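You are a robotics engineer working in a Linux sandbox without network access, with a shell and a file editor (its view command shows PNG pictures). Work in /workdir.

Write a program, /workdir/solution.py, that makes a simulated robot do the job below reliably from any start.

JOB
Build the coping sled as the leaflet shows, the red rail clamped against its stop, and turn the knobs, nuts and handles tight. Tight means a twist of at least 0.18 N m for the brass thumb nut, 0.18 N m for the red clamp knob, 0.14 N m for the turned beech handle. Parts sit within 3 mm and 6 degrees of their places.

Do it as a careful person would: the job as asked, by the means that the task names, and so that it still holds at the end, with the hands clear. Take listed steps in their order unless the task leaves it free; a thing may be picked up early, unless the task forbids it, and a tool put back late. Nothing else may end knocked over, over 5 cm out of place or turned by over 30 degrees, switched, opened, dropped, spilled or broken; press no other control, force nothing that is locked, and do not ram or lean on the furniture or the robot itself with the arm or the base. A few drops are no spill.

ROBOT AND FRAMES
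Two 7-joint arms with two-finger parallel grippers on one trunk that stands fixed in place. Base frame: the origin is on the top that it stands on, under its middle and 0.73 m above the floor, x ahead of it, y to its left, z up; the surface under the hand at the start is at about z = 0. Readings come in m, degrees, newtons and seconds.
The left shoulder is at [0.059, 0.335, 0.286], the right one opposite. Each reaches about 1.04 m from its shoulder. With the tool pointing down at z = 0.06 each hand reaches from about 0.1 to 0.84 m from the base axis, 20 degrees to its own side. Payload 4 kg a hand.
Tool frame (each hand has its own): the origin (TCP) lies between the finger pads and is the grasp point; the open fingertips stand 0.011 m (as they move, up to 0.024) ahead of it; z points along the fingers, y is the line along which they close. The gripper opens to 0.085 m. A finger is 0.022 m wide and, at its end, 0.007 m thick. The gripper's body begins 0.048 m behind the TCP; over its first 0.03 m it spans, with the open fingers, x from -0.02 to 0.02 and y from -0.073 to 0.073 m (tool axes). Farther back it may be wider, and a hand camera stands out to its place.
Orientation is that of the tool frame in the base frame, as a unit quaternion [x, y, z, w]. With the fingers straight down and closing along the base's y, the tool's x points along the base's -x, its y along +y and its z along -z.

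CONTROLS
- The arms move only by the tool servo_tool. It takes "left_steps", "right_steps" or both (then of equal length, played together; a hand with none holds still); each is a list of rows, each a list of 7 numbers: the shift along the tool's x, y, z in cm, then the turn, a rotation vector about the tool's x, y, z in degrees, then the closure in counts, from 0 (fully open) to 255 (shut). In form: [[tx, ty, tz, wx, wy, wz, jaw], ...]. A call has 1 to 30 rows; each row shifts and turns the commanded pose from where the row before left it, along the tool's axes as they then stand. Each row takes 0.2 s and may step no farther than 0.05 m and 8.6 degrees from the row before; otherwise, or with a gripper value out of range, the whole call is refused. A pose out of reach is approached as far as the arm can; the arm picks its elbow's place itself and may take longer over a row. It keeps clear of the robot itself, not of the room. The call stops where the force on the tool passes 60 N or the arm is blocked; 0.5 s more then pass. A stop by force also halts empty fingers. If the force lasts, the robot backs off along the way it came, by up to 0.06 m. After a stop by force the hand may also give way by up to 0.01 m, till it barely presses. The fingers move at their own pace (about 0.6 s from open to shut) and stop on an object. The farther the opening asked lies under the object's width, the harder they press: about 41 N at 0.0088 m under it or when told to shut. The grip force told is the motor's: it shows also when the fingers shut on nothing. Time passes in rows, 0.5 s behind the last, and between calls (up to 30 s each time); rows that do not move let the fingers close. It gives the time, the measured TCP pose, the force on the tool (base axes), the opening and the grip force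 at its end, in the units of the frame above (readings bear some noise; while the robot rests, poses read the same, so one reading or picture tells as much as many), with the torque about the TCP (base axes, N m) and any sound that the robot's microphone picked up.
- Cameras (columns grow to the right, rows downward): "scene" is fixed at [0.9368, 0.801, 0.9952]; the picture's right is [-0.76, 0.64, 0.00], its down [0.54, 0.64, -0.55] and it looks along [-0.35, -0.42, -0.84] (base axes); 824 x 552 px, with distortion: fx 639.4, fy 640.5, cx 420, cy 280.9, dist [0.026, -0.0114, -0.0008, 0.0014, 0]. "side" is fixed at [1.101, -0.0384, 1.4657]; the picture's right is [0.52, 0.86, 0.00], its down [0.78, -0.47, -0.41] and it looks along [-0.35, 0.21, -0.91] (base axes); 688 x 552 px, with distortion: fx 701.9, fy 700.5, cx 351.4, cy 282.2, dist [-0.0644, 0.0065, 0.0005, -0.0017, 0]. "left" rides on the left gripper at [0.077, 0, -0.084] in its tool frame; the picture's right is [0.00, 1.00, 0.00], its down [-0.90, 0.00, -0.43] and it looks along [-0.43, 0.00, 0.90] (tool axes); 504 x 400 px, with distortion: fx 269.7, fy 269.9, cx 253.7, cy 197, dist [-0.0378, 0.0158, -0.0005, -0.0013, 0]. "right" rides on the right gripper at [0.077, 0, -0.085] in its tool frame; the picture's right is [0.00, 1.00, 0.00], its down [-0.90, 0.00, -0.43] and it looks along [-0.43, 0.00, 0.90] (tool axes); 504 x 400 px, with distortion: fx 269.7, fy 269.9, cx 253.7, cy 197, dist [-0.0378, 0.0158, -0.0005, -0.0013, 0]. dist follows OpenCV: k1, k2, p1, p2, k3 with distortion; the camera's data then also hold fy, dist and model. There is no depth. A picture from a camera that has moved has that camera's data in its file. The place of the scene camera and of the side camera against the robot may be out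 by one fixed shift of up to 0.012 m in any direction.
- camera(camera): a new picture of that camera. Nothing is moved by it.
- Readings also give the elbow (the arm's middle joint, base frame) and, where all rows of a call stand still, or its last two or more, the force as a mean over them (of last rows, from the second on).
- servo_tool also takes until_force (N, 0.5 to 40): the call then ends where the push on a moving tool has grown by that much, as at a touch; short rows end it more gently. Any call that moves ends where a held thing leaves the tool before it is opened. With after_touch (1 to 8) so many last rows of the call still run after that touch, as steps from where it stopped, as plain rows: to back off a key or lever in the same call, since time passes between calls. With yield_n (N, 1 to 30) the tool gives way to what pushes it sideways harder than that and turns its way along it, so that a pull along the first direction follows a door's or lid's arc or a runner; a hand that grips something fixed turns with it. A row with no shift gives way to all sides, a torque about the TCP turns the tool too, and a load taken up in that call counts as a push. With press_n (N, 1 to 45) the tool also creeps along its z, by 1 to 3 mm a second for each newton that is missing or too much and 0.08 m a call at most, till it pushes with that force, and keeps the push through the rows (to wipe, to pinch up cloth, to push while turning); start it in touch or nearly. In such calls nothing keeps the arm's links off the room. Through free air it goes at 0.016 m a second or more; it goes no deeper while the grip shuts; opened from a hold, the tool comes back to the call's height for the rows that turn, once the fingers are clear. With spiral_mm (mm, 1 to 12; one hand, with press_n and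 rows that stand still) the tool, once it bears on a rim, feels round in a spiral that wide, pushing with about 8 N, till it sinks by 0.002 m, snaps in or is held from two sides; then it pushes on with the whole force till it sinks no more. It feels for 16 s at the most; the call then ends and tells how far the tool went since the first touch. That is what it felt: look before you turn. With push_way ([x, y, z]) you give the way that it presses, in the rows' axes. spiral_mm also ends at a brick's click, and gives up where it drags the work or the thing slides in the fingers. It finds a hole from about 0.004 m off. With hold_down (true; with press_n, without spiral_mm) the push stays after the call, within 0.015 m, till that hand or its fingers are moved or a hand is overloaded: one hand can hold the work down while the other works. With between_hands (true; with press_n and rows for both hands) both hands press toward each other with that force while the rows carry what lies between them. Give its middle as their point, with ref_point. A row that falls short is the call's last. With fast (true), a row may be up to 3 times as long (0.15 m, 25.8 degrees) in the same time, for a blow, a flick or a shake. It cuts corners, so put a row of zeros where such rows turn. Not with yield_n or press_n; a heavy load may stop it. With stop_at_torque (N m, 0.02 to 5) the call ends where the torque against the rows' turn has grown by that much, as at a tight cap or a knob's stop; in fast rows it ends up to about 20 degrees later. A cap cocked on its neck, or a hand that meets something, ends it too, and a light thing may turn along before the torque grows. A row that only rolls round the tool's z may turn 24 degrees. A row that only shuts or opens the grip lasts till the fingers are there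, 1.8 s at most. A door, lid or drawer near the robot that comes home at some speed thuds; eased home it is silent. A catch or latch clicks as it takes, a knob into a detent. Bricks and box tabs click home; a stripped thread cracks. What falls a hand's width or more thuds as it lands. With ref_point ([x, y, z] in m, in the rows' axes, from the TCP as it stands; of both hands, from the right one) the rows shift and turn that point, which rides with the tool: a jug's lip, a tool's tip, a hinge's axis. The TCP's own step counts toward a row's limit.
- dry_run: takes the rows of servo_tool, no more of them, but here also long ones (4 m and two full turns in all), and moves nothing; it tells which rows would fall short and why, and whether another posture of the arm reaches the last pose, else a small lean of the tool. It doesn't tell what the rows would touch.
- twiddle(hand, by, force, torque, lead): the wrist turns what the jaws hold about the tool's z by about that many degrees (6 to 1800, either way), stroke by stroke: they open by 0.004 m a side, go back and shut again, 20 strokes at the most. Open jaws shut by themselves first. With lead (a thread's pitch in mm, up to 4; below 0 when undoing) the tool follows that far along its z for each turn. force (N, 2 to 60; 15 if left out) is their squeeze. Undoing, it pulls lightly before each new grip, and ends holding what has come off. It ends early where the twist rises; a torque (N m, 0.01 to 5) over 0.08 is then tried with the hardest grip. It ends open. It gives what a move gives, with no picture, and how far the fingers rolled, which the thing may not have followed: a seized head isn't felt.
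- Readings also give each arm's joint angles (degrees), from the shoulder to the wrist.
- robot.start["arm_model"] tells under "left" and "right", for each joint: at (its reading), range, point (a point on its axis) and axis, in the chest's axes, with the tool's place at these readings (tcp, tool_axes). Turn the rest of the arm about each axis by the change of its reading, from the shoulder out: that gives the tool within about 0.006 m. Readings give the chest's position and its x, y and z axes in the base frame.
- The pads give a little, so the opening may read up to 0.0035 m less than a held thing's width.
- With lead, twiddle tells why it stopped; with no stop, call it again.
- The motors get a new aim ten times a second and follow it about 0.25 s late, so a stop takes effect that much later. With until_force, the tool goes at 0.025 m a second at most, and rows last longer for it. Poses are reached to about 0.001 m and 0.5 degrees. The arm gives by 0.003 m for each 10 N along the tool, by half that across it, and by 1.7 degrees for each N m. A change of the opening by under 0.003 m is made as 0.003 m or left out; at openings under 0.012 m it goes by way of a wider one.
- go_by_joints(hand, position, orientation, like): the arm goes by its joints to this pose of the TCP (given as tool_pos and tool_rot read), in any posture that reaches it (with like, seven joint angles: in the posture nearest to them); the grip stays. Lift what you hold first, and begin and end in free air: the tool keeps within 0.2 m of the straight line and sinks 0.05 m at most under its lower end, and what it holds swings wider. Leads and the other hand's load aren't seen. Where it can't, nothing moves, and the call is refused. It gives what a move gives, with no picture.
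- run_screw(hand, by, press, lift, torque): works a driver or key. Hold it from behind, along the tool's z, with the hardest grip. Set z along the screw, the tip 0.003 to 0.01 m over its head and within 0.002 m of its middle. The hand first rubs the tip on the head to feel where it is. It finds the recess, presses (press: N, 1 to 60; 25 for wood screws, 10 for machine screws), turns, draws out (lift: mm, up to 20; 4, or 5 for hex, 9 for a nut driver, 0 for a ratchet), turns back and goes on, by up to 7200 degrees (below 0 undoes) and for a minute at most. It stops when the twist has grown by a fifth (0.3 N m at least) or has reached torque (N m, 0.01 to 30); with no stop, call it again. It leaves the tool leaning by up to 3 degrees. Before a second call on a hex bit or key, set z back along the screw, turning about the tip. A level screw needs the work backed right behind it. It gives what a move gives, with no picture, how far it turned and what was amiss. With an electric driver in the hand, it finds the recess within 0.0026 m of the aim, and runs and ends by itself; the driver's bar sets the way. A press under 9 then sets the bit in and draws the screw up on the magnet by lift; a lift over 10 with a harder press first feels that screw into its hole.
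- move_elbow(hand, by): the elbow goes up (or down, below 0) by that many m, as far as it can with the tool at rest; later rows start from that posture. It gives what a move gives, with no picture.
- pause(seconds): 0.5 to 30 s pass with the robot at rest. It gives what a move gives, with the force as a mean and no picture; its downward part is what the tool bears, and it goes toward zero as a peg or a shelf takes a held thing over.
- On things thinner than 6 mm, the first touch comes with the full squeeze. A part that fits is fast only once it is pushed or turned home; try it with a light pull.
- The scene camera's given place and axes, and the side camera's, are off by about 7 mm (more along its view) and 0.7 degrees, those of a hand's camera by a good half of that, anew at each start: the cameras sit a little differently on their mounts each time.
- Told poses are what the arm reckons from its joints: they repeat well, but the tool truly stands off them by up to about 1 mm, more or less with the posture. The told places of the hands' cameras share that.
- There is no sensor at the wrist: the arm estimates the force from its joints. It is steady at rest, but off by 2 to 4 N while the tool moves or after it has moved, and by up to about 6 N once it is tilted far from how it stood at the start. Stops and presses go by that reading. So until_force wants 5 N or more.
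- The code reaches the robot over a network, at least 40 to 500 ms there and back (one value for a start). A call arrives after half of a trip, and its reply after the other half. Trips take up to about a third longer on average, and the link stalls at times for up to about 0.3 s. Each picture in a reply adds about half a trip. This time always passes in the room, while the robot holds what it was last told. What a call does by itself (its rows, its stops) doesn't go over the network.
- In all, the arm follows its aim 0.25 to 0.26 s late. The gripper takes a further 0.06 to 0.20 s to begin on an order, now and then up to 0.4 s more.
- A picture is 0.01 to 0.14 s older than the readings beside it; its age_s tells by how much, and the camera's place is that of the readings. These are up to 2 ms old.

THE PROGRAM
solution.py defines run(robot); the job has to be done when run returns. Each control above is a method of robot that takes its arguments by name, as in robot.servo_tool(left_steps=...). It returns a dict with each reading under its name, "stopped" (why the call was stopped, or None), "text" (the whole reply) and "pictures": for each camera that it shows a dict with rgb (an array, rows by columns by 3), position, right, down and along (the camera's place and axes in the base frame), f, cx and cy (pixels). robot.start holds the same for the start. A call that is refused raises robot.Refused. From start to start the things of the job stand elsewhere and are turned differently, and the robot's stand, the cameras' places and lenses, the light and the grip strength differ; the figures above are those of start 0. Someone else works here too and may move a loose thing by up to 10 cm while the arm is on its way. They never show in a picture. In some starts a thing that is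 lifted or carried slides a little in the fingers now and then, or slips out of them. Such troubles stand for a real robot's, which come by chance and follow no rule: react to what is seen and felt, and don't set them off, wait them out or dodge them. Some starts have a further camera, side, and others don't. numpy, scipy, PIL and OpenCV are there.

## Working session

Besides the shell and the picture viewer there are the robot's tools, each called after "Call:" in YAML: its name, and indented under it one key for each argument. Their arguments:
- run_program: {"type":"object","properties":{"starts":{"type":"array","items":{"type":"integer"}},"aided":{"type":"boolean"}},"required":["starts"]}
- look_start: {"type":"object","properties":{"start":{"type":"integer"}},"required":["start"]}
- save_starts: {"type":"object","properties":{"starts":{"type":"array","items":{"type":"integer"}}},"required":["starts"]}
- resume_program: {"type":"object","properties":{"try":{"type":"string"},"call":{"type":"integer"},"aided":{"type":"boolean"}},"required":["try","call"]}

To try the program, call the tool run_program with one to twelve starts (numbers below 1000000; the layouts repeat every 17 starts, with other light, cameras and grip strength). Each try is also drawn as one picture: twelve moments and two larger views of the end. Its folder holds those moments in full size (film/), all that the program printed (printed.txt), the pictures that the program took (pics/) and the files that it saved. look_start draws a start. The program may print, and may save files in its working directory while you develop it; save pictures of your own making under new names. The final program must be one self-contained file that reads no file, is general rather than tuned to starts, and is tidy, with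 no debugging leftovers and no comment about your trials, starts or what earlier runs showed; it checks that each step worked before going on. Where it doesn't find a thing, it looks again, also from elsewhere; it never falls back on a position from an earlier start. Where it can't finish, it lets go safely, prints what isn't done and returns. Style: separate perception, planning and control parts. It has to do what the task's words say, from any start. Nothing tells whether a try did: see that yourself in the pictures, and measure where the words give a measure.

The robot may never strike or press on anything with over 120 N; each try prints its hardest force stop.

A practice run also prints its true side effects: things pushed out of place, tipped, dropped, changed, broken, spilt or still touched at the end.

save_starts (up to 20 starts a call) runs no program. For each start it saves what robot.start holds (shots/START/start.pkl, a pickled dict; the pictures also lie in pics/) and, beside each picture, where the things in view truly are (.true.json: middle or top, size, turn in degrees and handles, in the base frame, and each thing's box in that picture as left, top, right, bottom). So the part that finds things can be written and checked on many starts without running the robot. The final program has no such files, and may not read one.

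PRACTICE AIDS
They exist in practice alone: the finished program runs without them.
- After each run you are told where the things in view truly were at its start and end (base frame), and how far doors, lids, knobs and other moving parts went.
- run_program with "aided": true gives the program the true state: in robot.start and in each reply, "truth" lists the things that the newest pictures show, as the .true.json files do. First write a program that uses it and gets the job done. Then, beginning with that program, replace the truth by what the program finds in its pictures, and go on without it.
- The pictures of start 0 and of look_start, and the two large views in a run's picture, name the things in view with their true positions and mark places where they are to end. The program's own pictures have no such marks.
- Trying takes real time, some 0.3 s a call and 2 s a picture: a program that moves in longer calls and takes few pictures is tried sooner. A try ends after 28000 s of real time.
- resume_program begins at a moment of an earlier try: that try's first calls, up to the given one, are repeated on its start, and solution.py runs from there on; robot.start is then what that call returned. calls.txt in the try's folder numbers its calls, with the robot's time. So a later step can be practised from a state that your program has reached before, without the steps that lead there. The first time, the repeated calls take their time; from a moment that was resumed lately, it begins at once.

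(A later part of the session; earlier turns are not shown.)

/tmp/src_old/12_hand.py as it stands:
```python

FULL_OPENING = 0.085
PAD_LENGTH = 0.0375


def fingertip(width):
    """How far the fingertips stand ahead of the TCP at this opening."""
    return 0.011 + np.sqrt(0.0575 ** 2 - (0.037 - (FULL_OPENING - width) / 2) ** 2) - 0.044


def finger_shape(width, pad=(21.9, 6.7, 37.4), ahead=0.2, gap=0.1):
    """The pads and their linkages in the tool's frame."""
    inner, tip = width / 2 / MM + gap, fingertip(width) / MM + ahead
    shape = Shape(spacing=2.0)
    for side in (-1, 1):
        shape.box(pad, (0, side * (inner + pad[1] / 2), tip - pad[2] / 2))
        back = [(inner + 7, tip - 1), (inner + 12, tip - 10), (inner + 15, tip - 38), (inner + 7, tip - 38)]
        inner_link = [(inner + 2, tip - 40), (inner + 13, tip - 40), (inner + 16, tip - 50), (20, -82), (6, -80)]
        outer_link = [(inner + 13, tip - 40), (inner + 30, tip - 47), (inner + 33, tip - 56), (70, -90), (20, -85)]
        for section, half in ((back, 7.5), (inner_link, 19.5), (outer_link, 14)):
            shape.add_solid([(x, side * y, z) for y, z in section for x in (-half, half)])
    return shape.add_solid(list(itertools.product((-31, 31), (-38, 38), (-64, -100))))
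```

```bash
cd /workdir && ls -la src dev && wc -l src/*.py
```

```text
dev:
total 92
drwxr-xr-x 3 agent agent 4096 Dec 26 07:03 .
drwxr-xr-x 9 agent agent 4096 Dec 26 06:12 ..
drwxr-xr-x 2 agent agent 4096 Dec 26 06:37 __pycache__
-rw-r--r-- 1 agent agent  486 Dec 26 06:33 add.py
-rw-r--r-- 1 agent agent 3295 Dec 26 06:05 basic.py
-rw-r--r-- 1 agent agent 2270 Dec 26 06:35 dims.json
-rw-r--r-- 1 agent agent 5768 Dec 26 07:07 dims.py
-rw-r--r-- 1 agent agent 3432 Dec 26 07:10 draw.py
-rw-r--r-- 1 agent agent 1011 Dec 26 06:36 exp.py
-rw-r--r-- 1 agent agent  111 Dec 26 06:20 lib.py
-rw-r--r-- 1 agent agent  907 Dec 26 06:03 mont.py
-rw-r--r-- 1 agent agent 1108 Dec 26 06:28 ortho.py
-rw-r--r-- 1 agent agent 2992 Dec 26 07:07 pshapes.py
-rw-r--r-- 1 agent agent 1565 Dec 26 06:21 t1.py
-rw-r--r-- 1 agent agent 1106 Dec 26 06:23 t2.py
-rw-r--r-- 1 agent agent 1347 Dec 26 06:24 t3.py
-rw-r--r-- 1 agent agent  755 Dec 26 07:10 t4.py
-rw-r--r-- 1 agent agent  358 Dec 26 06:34 t5.py
-rw-r--r-- 1 agent agent  788 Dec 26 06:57 t6.py
-rw-r--r-- 1 agent agent  380 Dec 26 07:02 t7.py
-rw-r--r-- 1 agent agent  670 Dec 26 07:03 t8.py
-rw-r--r-- 1 agent agent 1663 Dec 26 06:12 viz.py

src:
total 76
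drwxr-xr-x 2 agent agent  4096 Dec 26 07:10 .
drwxr-xr-x 9 agent agent  4096 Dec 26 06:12 ..
-rw-r--r-- 1 agent agent   602 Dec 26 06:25 00_head.py
-rw-r--r-- 1 agent agent 15270 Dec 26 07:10 10_geometry.py
-rw-r--r-- 1 agent agent  1683 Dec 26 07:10 12_hand.py
-rw-r--r-- 1 agent agent  4413 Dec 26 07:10 14_kit.py
-rw-r--r-- 1 agent agent 11208 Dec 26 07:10 20_camera.py
-rw-r--r-- 1 agent agent  6282 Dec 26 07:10 22_fit.py
-rw-r--r-- 1 agent agent 11367 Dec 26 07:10 24_search.py
-rw-r--r-- 1 agent agent  2164 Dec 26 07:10 26_scene.py
   16 src/00_head.py
  334 src/10_geometry.py
   33 src/12_hand.py
  105 src/14_kit.py
  228 src/20_camera.py
  133 src/22_fit.py
  204 src/24_search.py
   50 src/26_scene.py
 1103 total
```

```bash
cd /workdir && cat src/00_head.py src/10_geometry.py src/12_hand.py
```

```text
"""Builds the coping sled of the leaflet with two arms and their hand cameras.

The file has five parts: geometry (shapes of the kit and of the hand), perception (where things are),
planning (how to take and set them), control (how the arms move and feel) and the job itself.
Lengths are in metres unless a name or a comment says otherwise; shapes are drawn in millimetres.
"""
import functools
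import itertools
from dataclasses import dataclass, field, replace

import cv2
import numpy as np
from scipy import ndimage
from scipy.spatial import ConvexHull
from scipy.spatial.transform import Rotation


# ======================================================================================================================
# Geometry
# ======================================================================================================================

MM = 0.001
EAST, NORTH, UP = np.eye(3)


def unit(v):
    v = np.asarray(v, float)
    return v / (np.linalg.norm(v, axis=-1, keepdims=True) + 1e-12)


def turn(axis, degrees):
    """Rotation matrix about an axis."""
    return Rotation.from_rotvec(unit(axis) * np.radians(degrees)).as_matrix()


def angle_between(a, b):
    return np.degrees(np.arctan2(np.linalg.norm(np.cross(a, b), axis=-1), np.sum(a * b, axis=-1)))


def swing(a, b):
    """The shortest rotation that takes direction a to direction b."""
    axis = np.cross(a, b)
    if np.linalg.norm(axis) < 1e-9:
        axis = np.cross(a, EAST if abs(a[0]) < 0.9 else NORTH)
    return turn(axis, angle_between(a, b))


def wrap(degrees):
    return (degrees + 180) % 360 - 180


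def heading(v):
    return np.degrees(np.arctan2(v[1], v[0]))


def rotate(R, v):
    return (R @ np.asarray(v, float)[..., None])[..., 0]


class Pose:
    """A rigid transform, rotation R and then shift t, or an array of them."""

    def __init__(self, R=np.eye(3), t=(0, 0, 0)):
        self.R, self.t = np.asarray(R, float), np.asarray(t, float)

    def __matmul__(self, other):
        return Pose(self.R @ other.R, rotate(self.R, other.t) + self.t)

    def __getitem__(self, index):
        return Pose(self.R[index], self.t[index])

    def __call__(self, points):
        return np.asarray(points) @ self.R.T + self.t

    def local(self, points):
        return (np.asarray(points) - self.t) @ self.R

    def inverse(self):
        back = self.R.swapaxes(-1, -2)
        return Pose(back, -rotate(back, self.t))

    def shifted(self, by):
        return Pose(self.R, self.t + by)

    def turned(self, axis, degrees):
        """Turned about one of its own axes."""
        return Pose(self.R @ turn(axis, degrees), self.t)

    def nudged(self, step):
        """Turned about its own origin by step[:3] (radians) and shifted by step[3:], both in the outer frame."""
        return Pose(Rotation.from_rotvec(step[..., :3]).as_matrix() @ self.R, self.t + step[..., 3:])

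    def step_from(self, other):
        """The nudge that takes the other pose to this one."""
        return np.r_[Rotation.from_matrix(self.R @ other.R.T).as_rotvec(), self.t - other.t]

    @property
    def axis(self):
        return self.R[..., 2]

    @property
    def tilt(self):
        return angle_between(self.axis, UP)


def stacked(poses):
    return Pose([pose.R for pose in poses], [pose.t for pose in poses])


class Solid:
    """A convex piece of a shape."""

    def __init__(self, corners):
        hull = ConvexHull(corners)
        self.corners, self.triangles = corners[hull.vertices], corners[hull.simplices]
        self.planes = np.unique(hull.equations.round(6), axis=0)
        self.centre = (self.corners.min(0) + self.corners.max(0)) / 2
        self.radius = np.linalg.norm(self.corners - self.centre, axis=1).max()

    def distance(self, points):
        """How far the points lie outside (below 0: inside); never more than the true distance."""
        return (points @ self.planes[:, :3].T + self.planes[:, 3]).max(-1)

    def surface(self, spacing):
        """Points spread over the solid's surface, its corners and edges before all others."""
        edges, faces = [self.corners], []
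        for triangle in self.triangles:
            count = int(np.linalg.norm(triangle - np.roll(triangle, 1, 0), axis=1).max() / spacing * 2) + 1
            a, b = np.triu_indices(count + 1)
            shares = np.c_[a, b - a, count - b] / count
            edges.append(shares[shares.min(1) == 0] @ triangle)
            faces.append(shares @ triangle)
        points = np.vstack(edges + faces)
        first = np.unique((points / spacing).round(), axis=0, return_index=True)[1]
        return points[np.union1d(first, np.arange(len(self.corners)))]

    def hides(self, points, eye, shrink):
        """Which points the solid, made smaller by shrink, hides from the eye."""
        start = points @ self.planes[:, :3].T + self.planes[:, 3] + shrink
        rate = (eye - points) @ self.planes[:, :3].T
        cross = -start / np.where(np.abs(rate) < 1e-9, 1e-9, rate)
        enter = np.where(rate < 0, cross, 0).max(1)
        leave = np.where(rate >= 0, cross, 1).min(1)
        return enter < leave


class Shape:
    """A rigid body as convex solids, with the creases and round flanks that make its outline in a picture."""

    def __init__(self, spacing=3.0):
        self.spacing = spacing
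        self.solids = []
        self.creases = np.zeros((0, 15))  # point, tangent, both faces' normals, both faces' widths, 1 at a hole
        self.flanks = np.zeros((0, 6))  # x, y, z of a section's middle, its radius, the normal's radial and axial part

    def add_creases(self, points, tangents, normals_a, normals_b, width_a, width_b, hole=0):
        columns = [np.broadcast_to(c, (len(points), 3)) for c in
                   (points * MM, tangents, normals_a, normals_b, (width_a * MM, width_b * MM, hole))]
        self.creases = np.vstack([self.creases, np.hstack(columns)])

    def add_solid(self, corners):
        self.solids.append(Solid(np.array(corners, float) * MM))
        return self

    def add_block(self, xs, ys, zs):
        return self.add_solid(list(itertools.product(xs, ys, zs)))

    def box(self, size, at=(0, 0, 0), axes=np.eye(3)):
        size, at = np.array(size, float), np.array(at, float)
        for along, a, b in ((0, 1, 2), (1, 2, 0), (2, 0, 1)):
            count = int(np.clip(size[along] / self.spacing, 2, 24))
            line = np.outer((np.arange(count) + 1) / (count + 1) - 0.5, axes[along] * size[along])
            for side_a, side_b in itertools.product((-1, 1), repeat=2):
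                edge = at + (side_a * size[a] * axes[a] + side_b * size[b] * axes[b]) / 2 + line
                self.add_creases(edge, axes[along], side_a * axes[a], side_b * axes[b], size[b], size[a])
        return self.add_solid(at + np.array(list(itertools.product((-0.5, 0.5), repeat=3))) * size @ axes)

    def ring(self, radius):
        angles = np.linspace(0, 2 * np.pi, int(np.clip(2 * np.pi * radius / self.spacing, 8, 24)), endpoint=False)
        outward = np.c_[np.cos(angles), np.sin(angles), 0 * angles]
        return outward, np.cross(UP, outward)

    def lathe(self, profile, at=(0, 0), rims=(-1, 1)):
        """A convex round body from its (z, radius) profile, with sharp rims at its foot (-1) and its top (1)."""
        profile, middle = np.array(profile, float), np.r_[at, 0.0]
        for (z0, r0), (z1, r1) in zip(profile, profile[1:]):
            count = int(np.clip(np.hypot(z1 - z0, r1 - r0) / self.spacing, 1, 8))
            share = (np.arange(count) + 0.5) / count
            rows = np.c_[np.tile(at, (count, 1)), z0 + share * (z1 - z0), r0 + share * (r1 - r0)] * MM
            self.flanks = np.vstack([self.flanks, np.c_[rows, np.tile(unit([z1 - z0, r0 - r1]), (count, 1))]])
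        for side in rims:
            (z, radius), (z_in, radius_in) = profile[:2] if side < 0 else profile[:-3:-1]
            outward, tangent = self.ring(radius)
            wall = unit(outward * abs(z - z_in) + UP * side * (radius_in - radius))
            self.add_creases(middle + outward * radius + UP * z, tangent, UP * side, wall, 2 * radius, abs(z - z_in))
        angles = np.linspace(0, 2 * np.pi, 12, endpoint=False)
        return self.add_solid([middle + (r * np.cos(a), r * np.sin(a), z) for z, r in profile for a in angles])

    def cylinder(self, radius, z0, z1, at=(0, 0), rims=(-1, 1)):
        return self.lathe([(z0, radius), (z1, radius)], at, rims)

    def hole(self, radius, z, side, at=(0, 0)):
        outward, tangent = self.ring(radius)
        self.add_creases(np.r_[at, z] + outward * radius, tangent, UP * side, UP * side, 2 * radius, 2 * radius, 1)
        return self

    def bore(self, radius, height, at=(0, 0)):
        return self.hole(radius, height / 2, 1, at).hole(radius, -height / 2, -1, at)

    def star(self, mean, ripple, z0, z1):
        """A six-lobed grip with a lobe along x."""
        angles = np.linspace(0, 2 * np.pi, 48, endpoint=False)
        outline = (mean + ripple * np.cos(6 * angles))[:, None] * np.c_[np.cos(angles), np.sin(angles), 0 * angles]
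        tangent = unit(np.roll(outline, -1, 0) - np.roll(outline, 1, 0))
        for side, z in ((-1, z0), (1, z1)):
            self.add_creases(outline + UP * z, tangent, UP * side, np.cross(tangent, UP), 2 * mean, z1 - z0)
        tip = ripple * 1.2
        for lobe in range(6):
            spin = turn(UP, 60 * lobe)
            at = spin[:2, 0] * (mean + ripple - tip)
            sections = np.c_[np.tile(at, (3, 1)), np.linspace(z0, z1, 5)[1:-1], np.full(3, tip)] * MM
            self.flanks = np.vstack([self.flanks, np.c_[sections, np.tile((1, 0), (3, 1))]])
            if lobe < 3:
                half = np.array([outline[k] for k in (-4, -1, 0, 1, 4)]) @ spin.T
                self.add_solid([side * corner + UP * z for corner in half for side in (-1, 1) for z in (z0, z1)])
        return self

    def corners(self):
        return np.vstack([solid.corners for solid in self.solids])

    def radius(self):
        return np.linalg.norm(self.corners, axis=1).max()

    def core(self):
        """Points spread through the first solid."""
        solid = self.solids[0]
        points = np.random.default_rng(0).uniform(solid.corners.min(0), solid.corners.max(0), (240, 3))
        return points[solid.distance(points) < -0.001][:40]

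    def distance(self, points):
        return np.min([solid.distance(points) for solid in self.solids], axis=0)

    def sample(self, count, rng):
        """A shape with only so many of this one's outline points, for quick trials."""
        share = min(count / (len(self.creases) + 2 * len(self.flanks)), 1)
        thinned = Shape()
        thinned.creases, thinned.flanks = (rng.permutation(rows)[:round(len(rows) * share)].astype(np.float32)
                                           for rows in (self.creases, self.flanks))
        return thinned

    def outline(self, eyes):
        """For each eye (in the shape's frame): points, tangents and weights of the edges that face it."""
        eyes = eyes[:, None, :]
        points, tangents, normal_a, normal_b = (self.creases[:, k:k + 3] for k in (0, 3, 6, 9))
        sight = eyes - points
        span = np.linalg.norm(sight, axis=-1)
        facing_a, facing_b = ((sight * normal).sum(-1) / span for normal in (normal_a, normal_b))
        weight = (np.maximum(facing_a, facing_b) > 0.02) * 1.0
        for facing, width in ((facing_a, self.creases[:, 12]), (facing_b, self.creases[:, 13])):
            weight *= np.where((facing > 0) & (facing * width < 0.009 * span), 0.3, 1)  # a face seen as a mere sliver
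        all_points, all_tangents = [np.broadcast_to(points, sight.shape)], [np.broadcast_to(tangents, sight.shape)]
        weights = [weight]
        middle, (radius, radial, axial) = self.flanks[:, :3], self.flanks[:, 3:].T
        offset = eyes - middle
        cosine = (radius - axial * offset[..., 2] / radial) / (np.hypot(offset[..., 0], offset[..., 1]) + 1e-9)
        for side in (-1, 1):
            angle = np.arctan2(offset[..., 1], offset[..., 0]) + side * np.arccos(cosine.clip(-1, 1))
            outward = np.stack([np.cos(angle), np.sin(angle), 0 * angle], -1)
            all_points.append(middle + outward * radius[:, None])
            all_tangents.append(UP * radial[:, None] - outward * axial[:, None])
            weights.append((np.abs(cosine) < 0.9) * (np.abs(unit(offset)[..., 2]) < 0.97) * 1.0)
        return np.hstack(all_points), np.hstack(all_tangents), np.hstack(weights)


@dataclass(eq=False)
class Thing:
    """A shape at a place in the room."""
    name: str
    shape: Shape
    pose: Pose
    score: float = 0.0  # how well it fitted the pictures
    on_base: Pose = None  # its pose in the frame of the sled's base, once it is built in

    def at(self, pose):
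        return replace(self, pose=pose)

    @property
    def kind(self):
        return KINDS[self.name]

    def distance(self, points):
        return self.shape.distance(self.pose.local(points))

    @property
    def corners(self):
        return self.pose(self.shape.corners)



class Relief:
    """The height of the highest thing over each square millimetre of the bench."""
    CORNER, CELLS = np.array([0.1, -0.6]), np.array([750, 1500])

    def __init__(self, things, plates_only=False):
        self.maps = {0: np.zeros(self.CELLS, np.float32)}
        for thing in things:
            for solid in thing.shape.solids[:1 if plates_only else None]:
                self.paint(solid, thing.pose)

    def cells(self, points):
        return np.rint((points[..., :2] - self.CORNER) / MM).astype(np.int32).clip(0, self.CELLS - 1)

    def paint(self, solid, pose):
        cells = self.cells(pose(solid.corners))
        low, high = cells.min(0), cells.max(0) + 1
        xs, ys = (self.CORNER[k] + np.arange(low[k], high[k]) * MM for k in (0, 1))
        top, bottom = np.full((len(xs), len(ys)), 1.0), np.full((len(xs), len(ys)), -1.0)
        for (a, b, c), offset in zip(solid.planes[:, :3] @ pose.R.T, solid.planes[:, 3]):
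            level = (np.dot((a, b, c), pose.t) - offset - a * xs[:, None] - b * ys) / np.copysign(max(abs(c), 1e-6), c)
            if np.signbit(c):
                bottom = np.maximum(bottom, level)
            else:
                top = np.minimum(top, level)
        patch = self.maps[0][low[0]:high[0], low[1]:high[1]]
        patch[:] = np.where(top >= bottom, np.maximum(patch, top), patch)

    def height(self, points, margin=0):
        """The greatest height within so many millimetres of each point."""
        if margin not in self.maps:
            form = cv2.MORPH_ELLIPSE if margin < 10 else cv2.MORPH_RECT
            self.maps[margin] = cv2.dilate(self.maps[0], cv2.getStructuringElement(form, (2 * margin + 1,) * 2))
        cells = self.cells(points)
        return self.maps[margin][cells[..., 0], cells[..., 1]]

    def lift(self, points, margin, gap):
        """How far a set of points (the last axis but one) has to rise to keep the margin aside and the gap below."""
        return (self.height(points, margin) - points[..., 2]).max(-1) + gap

    def ball_height(self, points, radius):
        """How high the middle of a ball of this radius (cm) rests at each point."""
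        if ("ball", radius) not in self.maps:
            coarse = self.maps[0].reshape(self.CELLS[0] // 10, 10, -1, 10).max((1, 3))
            squared = radius ** 2 - (np.mgrid[-radius:radius + 1, -radius:radius + 1] ** 2).sum(0)
            self.maps["ball", radius] = ndimage.grey_dilation(coarse, footprint=squared >= 0,
                                                              structure=0.01 * np.sqrt(squared.clip(0)))
        cells = self.cells(points) // 10
        return self.maps["ball", radius][cells[..., 0], cells[..., 1]]


FULL_OPENING = 0.0851
PAD = np.array([0.0219, 0.0067, 0.0374])  # a finger pad's size along the tool's x, y and z


def fingertip(width):
    """How far the fingertips stand ahead of the TCP at this opening."""
    return 0.0111 + np.sqrt(0.0575 ** 2 - (0.037 - (FULL_OPENING - width) / 2) ** 2) - 0.044


@functools.lru_cache(64)
def finger_shape(width):
    """In the tool's frame: the two pads, their backs, the inner and the outer links, and the palm."""
    inner, tip, pad = width / 2 / MM, fingertip(width) / MM, PAD / MM
    shape = Shape(spacing=2.0)
    for side in (-1, 1):
        shape.box(pad, (0, side * (inner + pad[1] / 2), tip - pad[2] / 2))
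    back = [(inner + 7, tip - 1), (inner + 12, tip - 10), (inner + 15, tip - 38), (inner + 7, tip - 38)]
    inner_link = [(inner + 2, tip - 40), (inner + 13, tip - 40), (inner + 16, tip - 50), (20, -82), (6, -80)]
    outer_link = [(inner + 13, tip - 40), (inner + 30, tip - 47), (inner + 33, tip - 56), (62, -68), (70, -90),
                  (20, -85)]
    for section, half in ((back, 7.5), (inner_link, 19.5), (outer_link, 14)):
        for side in (-1, 1):
            shape.add_solid([(x, side * y, z) for y, z in section for x in (-half, half)])
    return shape.add_block((-31, 31), (-38, 38), (-64, -100))


def wrist_shape():
    """In the tool's frame: the hand behind its fingers, with both cameras' housings."""
    shape = Shape().cylinder(40, -250, -92).add_block((-20, 20), (-20, 20), (-47, -70))
    shape.add_block((-55, -30), (-19, 19), (-78, -124)).add_block((36, 75), (-47, 47), (-134, -172))
    return shape.add_block((60, 97), (-24, 24), (-78, -122)).add_block((36, 62), (-15, 15), (-102, -126))
```

```bash
cd /workdir && cat src/14_kit.py src/20_camera.py
```

```text
BASE_TOP, MAT_TOP = 12.0, 8.5  # mm
CLAMP_STUDS = [(side * 38.5, -20) for side in (-1, 1)]
DOWELS = [(side * 38.5, -62) for side in (-1, 1)]
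VISOR_STUDS = [(side * 115, 66) for side in (-1, 1)]
HANDLE_STUDS = [(side * 115, -48) for side in (-1, 1)]
PEG_HOLES = [(38.5, 22), (38.5, 64)]
MAT_PINS = {16.5: [(120, -95), (60, -95), (120, 25), (60, 25), (115, 92), (35, 92), (-110, 25), (-110, 92)],
            20.5: [(120, -35), (60, -35), (0, -35), (-60, -35)]}  # by the height of their tops


def base_shape():
    shape = Shape().box((289.6, 179.6, BASE_TOP), (0, 0, BASE_TOP / 2)).box((31.8, 9.8, 10), (0, -82, 17))
    for places, radius, top in ((CLAMP_STUDS, 3.5, 56), (DOWELS, 3.5, 21.5), (VISOR_STUDS, 2.8, 74),
                                (HANDLE_STUDS, 3.3, 24)):
        for at in places:
            shape.lathe([(BASE_TOP, radius), (top - 1, radius), (top, radius - 0.6)], at, rims=(1,))
    for at in PEG_HOLES:
        shape.hole(4.0, BASE_TOP, 1, at)
    return shape


def pin_mat_shape():
    shape = Shape().box((309.6, 249.6, MAT_TOP), (0, 0, MAT_TOP / 2))
    for top, places in MAT_PINS.items():
        for at in places:
            shape.cylinder(2.3, MAT_TOP, top, at, rims=(1,))
    return shape


def block_mat_shape():
    shape = Shape().box((309.6, 249.6, MAT_TOP), (0, 0, MAT_TOP / 2))
    for y in (50, 100):
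        shape.box((22, 22, 32), (-110, y, MAT_TOP + 16)).hole(4.1, MAT_TOP + 32, 1, (-110, y))
    for x in (-60, 60):
        shape.add_block((x - 5, x + 5), (-122, -68), (MAT_TOP, 18.5))
    return shape


def leaflet_shape(width=420, length=297, lean=25):
    """A card that leans back, with its face toward x."""
    return Shape().box((3, width, length), (0, 0, length / 2 * np.cos(np.radians(lean))), turn(NORTH, -lean).T)


def block_shape(size, hole_radius=0.0, hole_y=0.0):
    shape = Shape(spacing=4.0).box(size)
    for side in (-1, 1) if hole_radius else ():
        shape.bore(hole_radius, size[2], (0, side * hole_y))
    return shape


def ring_shape(radius, height, hole_radius):
    return Shape().cylinder(radius, -height / 2, height / 2).bore(hole_radius, height)


def knob_shape():
    return Shape().star(18.2, 2.65, 0.4, 13.1).cylinder(10.9, -13.1, 0.4, rims=(-1,)).hole(4.3, -13.1, -1)


def nut_shape():
    return Shape().cylinder(13.1, -3, 8).cylinder(7.5, -8, -3, rims=(-1,)).bore(2.7, 16)


def peg_shape():
    return Shape().cylinder(7.7, 9.2, 21.5).lathe([(-21.5, 2.6), (-19.5, 3.7), (9.2, 3.7)], rims=(-1,))


def handle_shape():
    shape = Shape().lathe([(-14.4, 10.1), (6.4, 15.8), (26, 16), (31.3, 14.8), (37.6, 7.7)], rims=(1,))
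    return shape.lathe([(-37.6, 14.7), (-14.4, 10.1)], rims=(-1,)).hole(4.4, -37.6, -1)


@dataclass
class Kind:
    """A sort of thing. A shape's first solid has its colour; blocks are long along y, round things stand along z."""
    shape: Shape
    colour: str
    form: str  # "round", "block", or "board" for what stands level on the bench and isn't picked up
    count: int = 1
    either_way_up: bool = False
    clear_score: float = 0.62  # a find that scores this much needs no second opinion

    @property
    def height(self):
        return np.ptp(self.shape.corners[:, 2])


KINDS = {
    "base": Kind(base_shape(), "blue", "board", clear_score=0.5),
    "pin mat": Kind(pin_mat_shape(), "mat", "board", clear_score=0.5),
    "block mat": Kind(block_mat_shape(), "mat", "board", clear_score=0.5),
    "leaflet": Kind(leaflet_shape(), "paper", "board", clear_score=0.45),
    "visor": Kind(block_shape((47.7, 280, 7.7), 3.4, 115), "amber", "block", 1, True),
    "rail": Kind(block_shape((36.1, 166, 21.4)), "orange", "block", 1, True),
    "fence": Kind(block_shape((39.9, 76, 11.6), 4.0, 21), "walnut", "block", 2, True),
    "backer": Kind(block_shape((36.1, 76, 21.6), 4.0, 21), "pine", "block", 1, True),
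    "bar": Kind(block_shape((26, 115.2, 11.5), 4.1, 38.5), "metal", "block", 1, True),
    "knob": Kind(knob_shape(), "red", "round", 2, clear_score=0.52),
    "handle": Kind(handle_shape(), "beech", "round", 2, clear_score=0.55),
    "nut": Kind(nut_shape(), "brass", "round", 2),
    "peg": Kind(peg_shape(), "yellow", "round", 2, clear_score=0.55),
    "collar": Kind(ring_shape(10, 9.8, 4.5), "black", "round", 2, True),
    "washer": Kind(ring_shape(10, 4.8, 3.8), "white", "round", 2, True),
    "pillar": Kind(ring_shape(9, 40, 3.4), "metal", "round", 2, True, 0.55),
}


# ======================================================================================================================
# Perception
# ======================================================================================================================

# Each colour as the middle and the spread of log(R/G), log(G/B) and log brightness, with the mats' grey as zero.
COLOURS = {
    "bench": ((0.20, 0.21, 0.0), (0.035, 0.03, 0.25)),
    "mat": ((0.0, 0.0, 0.0), (0.03, 0.025, 0.14)),
    "blue": ((-0.15, -0.17, 0.0), (0.06, 0.05, 0.4)),
    "paper": ((0.05, 0.13, 0.3), (0.035, 0.04, 0.35)),
    "amber": ((0.33, 0.54, 0.0), (0.04, 0.06, 0.3)),
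    "orange": ((0.72, 0.38, -0.1), (0.1, 0.06, 0.4)),
    "walnut": ((0.38, 0.30, -0.25), (0.04, 0.04, 0.35)),
    "pine": ((0.13, 0.30, 0.45), (0.06, 0.06, 0.3)),
    "red": ((0.9, 0.1, -0.1), (0.22, 0.08, 0.4)),
    "beech": ((0.28, 0.40, 0.2), (0.05, 0.06, 0.3)),
    "brass": ((0.27, 0.95, -0.2), (0.09, 0.2, 0.6)),
    "yellow": ((0.22, 1.0, 0.3), (0.11, 0.35, 0.4)),
    "white": ((0.02, 0.05, 0.6), (0.04, 0.04, 0.17)),
    "black": ((0.06, 0.05, -0.8), (0.05, 0.05, 0.3)),
    "metal": ((0.04, 0.04, 0.3), (0.05, 0.05, 0.45)),
}
GROUND_COLOURS = ("bench", "mat", "blue")
EDGE_DIRECTIONS = 8


@dataclass
class Mount:
    """Where a hand's camera sits on its tool as told, what the pictures show that to be off by, and its colour cast."""
    told: Pose
    error: Pose = Pose()
    cast: tuple = (0.0, 0.0)


def camera_pose(picture):
    left, _, right = np.linalg.svd(np.array([picture[key] for key in ("right", "down", "along")], float).T)
    return Pose(left @ right, picture["position"])


class View:
    """One picture of a hand's camera."""

    def __init__(self, picture, mount, width):
        self.smooth = cv2.GaussianBlur(np.asarray(picture["rgb"], np.float32), (0, 0), 0.6)
        self.size = self.smooth.shape[:2]
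        self.focal = np.array([picture["f"], picture.get("fy", picture["f"])])
        self.middle = np.array([picture["cx"], picture["cy"]])
        self.distortion = np.array(picture.get("dist", np.zeros(5)), float)
        self.told, self.mount, self.width = camera_pose(picture), mount, width
        self.slack = Pose()  # how far the arm stood off its told pose for this picture
        self.colour_maps = {}

    @property
    def tool(self):
        return self.told @ self.slack @ self.mount.told.inverse()

    @property
    def fingers(self):
        return Thing("fingers", finger_shape(self.width), self.tool)

    @property
    def pose(self):
        return self.told @ self.slack @ self.mount.error

    def pixels(self, local):
        """Pixel positions of points given in the camera's frame."""
        depth = np.maximum(local[..., 2], 1e-3)
        x, y = (local[..., 0] / depth).clip(-2, 2), (local[..., 1] / depth).clip(-2, 2)
        k1, k2, p1, p2, k3 = self.distortion[:5]
        r2 = x * x + y * y
        gain = 1 + r2 * (k1 + r2 * (k2 + r2 * k3))
        bent = np.stack([x * gain + 2 * p1 * x * y + p2 * (r2 + 2 * x * x),
                         y * gain + 2 * p2 * x * y + p1 * (r2 + 2 * y * y)], -1)
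        return bent * self.focal + self.middle

    def project(self, points):
        return self.pixels(self.pose.local(points))

    def inside(self, pixels, margin):
        return ((pixels >= margin) & (pixels <= np.array(self.size[::-1]) - 1 - margin)).all(-1)

    def sample(self, image, pixels):
        pixels = pixels.astype(np.float32)
        return cv2.remap(image, pixels[..., 0], pixels[..., 1], cv2.INTER_LINEAR, borderMode=cv2.BORDER_REPLICATE)

    def nearest_edges(self, pixels, normals, reach):
        """Along each normal: the offset (px) to the clearest edge nearby and how clear it is (0 to 1)."""
        steps = np.arange(-reach - 1.0, reach + 1.1, 0.5)
        line = pixels[:, None] + steps[:, None] * normals[:, None]
        aside = normals[:, None, ::-1] * (1, -1)
        before, here, after = (self.sample(self.smooth, line + k * aside) for k in (-1, 0, 1))
        profile = (before + here + after) / 3
        slope = np.linalg.norm(profile[:, 2:] - profile[:, :-2], axis=-1)
        along = np.linalg.norm(after - before, axis=-1)[:, 2:-2] / 2
        peak, floor = slope[:, 1:-1], 4 + 0.04 * profile[:, 2:-2].mean(-1)
        clearness = peak ** 2 / (peak ** 2 + floor ** 2 + 2 * along ** 2)
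        is_peak = (peak >= slope[:, :-2]) & (peak > slope[:, 2:])
        merit = is_peak * clearness * peak ** 0.3 * np.exp(-(steps[2:-2] / reach) ** 2)
        rows, best = np.arange(len(pixels)), merit.argmax(1)
        low, top, high = (slope[rows, best + k] for k in range(3))
        offset = steps[best + 2] + (0.25 * (low - high) / np.minimum(low - 2 * top + high, -1e-6)).clip(-0.5, 0.5)
        return offset, clearness[rows, best] * is_peak[rows, best]

    def cells(self, pixels):
        """Row and column of each pixel, and whether the picture shows the room there."""
        rows = (pixels[..., 1] + 0.5).clip(0, self.size[0] - 1).astype(np.int32)
        columns = (pixels[..., 0] + 0.5).clip(0, self.size[1] - 1).astype(np.int32)
        return rows, columns, self.inside(pixels, 1) & ~self.blind[rows, columns]

    def silhouette(self, pose, solids, margin):
        """The pixels that solids at a pose cover."""
        mask = np.zeros(self.size, np.uint8)
        placed = self.pose.inverse() @ pose
        for solid in solids:
            points = placed(solid.corners)
            if solid.radius > 0.06 or points[:, 2].min() < 0.01:
                points = np.linspace(points[:, None], points[None], 16).reshape(-1, 3)
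                points = points[(np.abs(points[:, :2]).max(1) < 1.9 * points[:, 2])]
            if len(points) > 2:
                cv2.fillConvexPoly(mask, cv2.convexHull(self.pixels(points).round().astype(np.int32)), 1)
        return cv2.dilate(mask, np.ones((2 * margin + 1,) * 2, np.uint8)) > 0

    def blind(self):
        """The pixels that the hand itself covers."""
        return self.silhouette(self.tool, self.fingers.shape.solids, 3)

    def tints(self):
        """Log(R/G), log(G/B) and the log brightness against the surroundings, at each pixel."""
        logs = np.log(self.smooth + 8)
        light = logs.mean(-1)
        coarse = np.where(self.blind, np.median(light[~self.blind]), light)[::4, ::4]
        around = cv2.resize(cv2.medianBlur((coarse * 45).astype(np.uint8), 25), self.size[::-1]) / np.float32(45)
        return np.dstack([logs[..., 0] - logs[..., 1], logs[..., 1] - logs[..., 2], light - around])

    def density(self, colour):
        middle, spread = np.float32(COLOURS[colour])
        miss = (((self.tints - middle - np.float32([*self.mount.cast, 0])) / spread) ** 2).sum(-1)
        return (1 + miss / 6) ** -4.5 / spread.prod()

    def ground_density(self):
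        return 2 * sum(self.density(colour) for colour in GROUND_COLOURS) + 3

    def colour(self, name):
        """How sure it is (0 to 255) at each pixel that this colour and not the bare ground shows there."""
        if name not in self.colour_maps:
            density = self.density(name)
            share = 2 * density / self.ground_density if name in GROUND_COLOURS else \
                density / (density + self.ground_density)
            self.colour_maps[name] = (255 * share).astype(np.uint8)
        return self.colour_maps[name]

    def edge_distances(self):
        """For each of several directions: how far (in quarter pixels) each pixel lies from an edge that runs so."""
        roots = cv2.GaussianBlur(np.sqrt(self.smooth + 4), (0, 0), 0.7)
        across, down = cv2.Sobel(roots, -1, 1, 0), cv2.Sobel(roots, -1, 0, 1)
        channel = (across ** 2 + down ** 2).argmax(-1)[..., None]
        across, down = (np.take_along_axis(slope, channel, -1)[..., 0] * 200 for slope in (across, down))
        low = max(2.2 * np.median(np.hypot(across, down)), 110)
        edges = cv2.Canny(across.astype(np.int16), down.astype(np.int16), low, 1.8 * low, L2gradient=True) > 0
        direction = (np.arctan2(down, across) / np.pi + 0.5) * EDGE_DIRECTIONS
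        maps = []
        for k in range(EDGE_DIRECTIONS):
            alike = np.abs((direction - k + EDGE_DIRECTIONS / 2) % EDGE_DIRECTIONS - EDGE_DIRECTIONS / 2) < 0.95
            maps.append(cv2.distanceTransform((~(edges & alike)).astype(np.uint8), cv2.DIST_L2, 3))
        return (np.array(maps) * 4).clip(0, 255).astype(np.uint8)


@dataclass
class Edges:
    """The outline points of a thing that one view should show, and where it does show edges."""
    points: np.ndarray  # in the base frame
    gradients: np.ndarray  # pixels across the edge for each metre that a point moves
    offsets: np.ndarray  # pixels from the point to the edge that was seen
    clearness: np.ndarray
    expected: np.ndarray
    index: np.ndarray

    def weights(self, scale):
        return self.expected * self.clearness / (1 + (self.offsets / scale) ** 2) ** 2

    def matches(self, scale):
        return (self.expected * self.clearness * np.exp(-(self.offsets / scale) ** 2)).sum()

    def rows(self, about):
        """How the offsets answer to a turn about a point and to a shift."""
        return np.hstack([np.cross(self.points - about, self.gradients), self.gradients])


def hidden(points, eye, things, shrink=0.0006):
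    """Which points lie behind one of the things."""
    result = np.zeros(len(points), bool)
    if len(points):
        middle = points.mean(0)
        spread = np.linalg.norm(points - middle, axis=1).max()
        for thing in things:
            own_eye, own_middle = thing.pose.local(eye), thing.pose.local(middle)
            ray = own_eye - own_middle
            for solid in thing.shape.solids:
                nearest = own_middle + ray * min(max((solid.centre - own_middle) @ ray / (ray @ ray), 0), 1)
                if np.linalg.norm(solid.centre - nearest) < solid.radius + spread:
                    result |= solid.hides(thing.pose.local(points), own_eye, shrink)
    return result


def find_edges(thing, view, others, reach):
    camera = view.pose
    points, tangents, expected = (a[0] for a in thing.shape.outline(thing.pose.local(camera.t)[None]))
    points, tangents = thing.pose(points), tangents @ thing.pose.R.T
    pixels = view.project(points)
    index = np.flatnonzero((expected > 0) & view.inside(pixels, 3))
    if thing.name != "fingers":
        index = index[view.cells(pixels[index])[2]]
    index = index[~hidden(points[index], camera.t, [thing])]
    index = index[~hidden(points[index], camera.t, others, -0.0008)]
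    points, tangents, pixels = points[index], tangents[index], pixels[index]
    if not len(index):
        return Edges(points, points, *np.zeros((3, 0)), index)
    jacobian = (view.project(points[:, None] + 1e-4 * np.eye(3)) - pixels[:, None]) / 1e-4
    normals = unit(np.einsum("nk,nkp->np", tangents, jacobian))[:, ::-1] * (1, -1)
    offsets, clearness = view.nearest_edges(pixels, normals, reach)
    return Edges(points, np.einsum("nkp,np->nk", jacobian, normals), offsets, clearness, expected[index], index)
```

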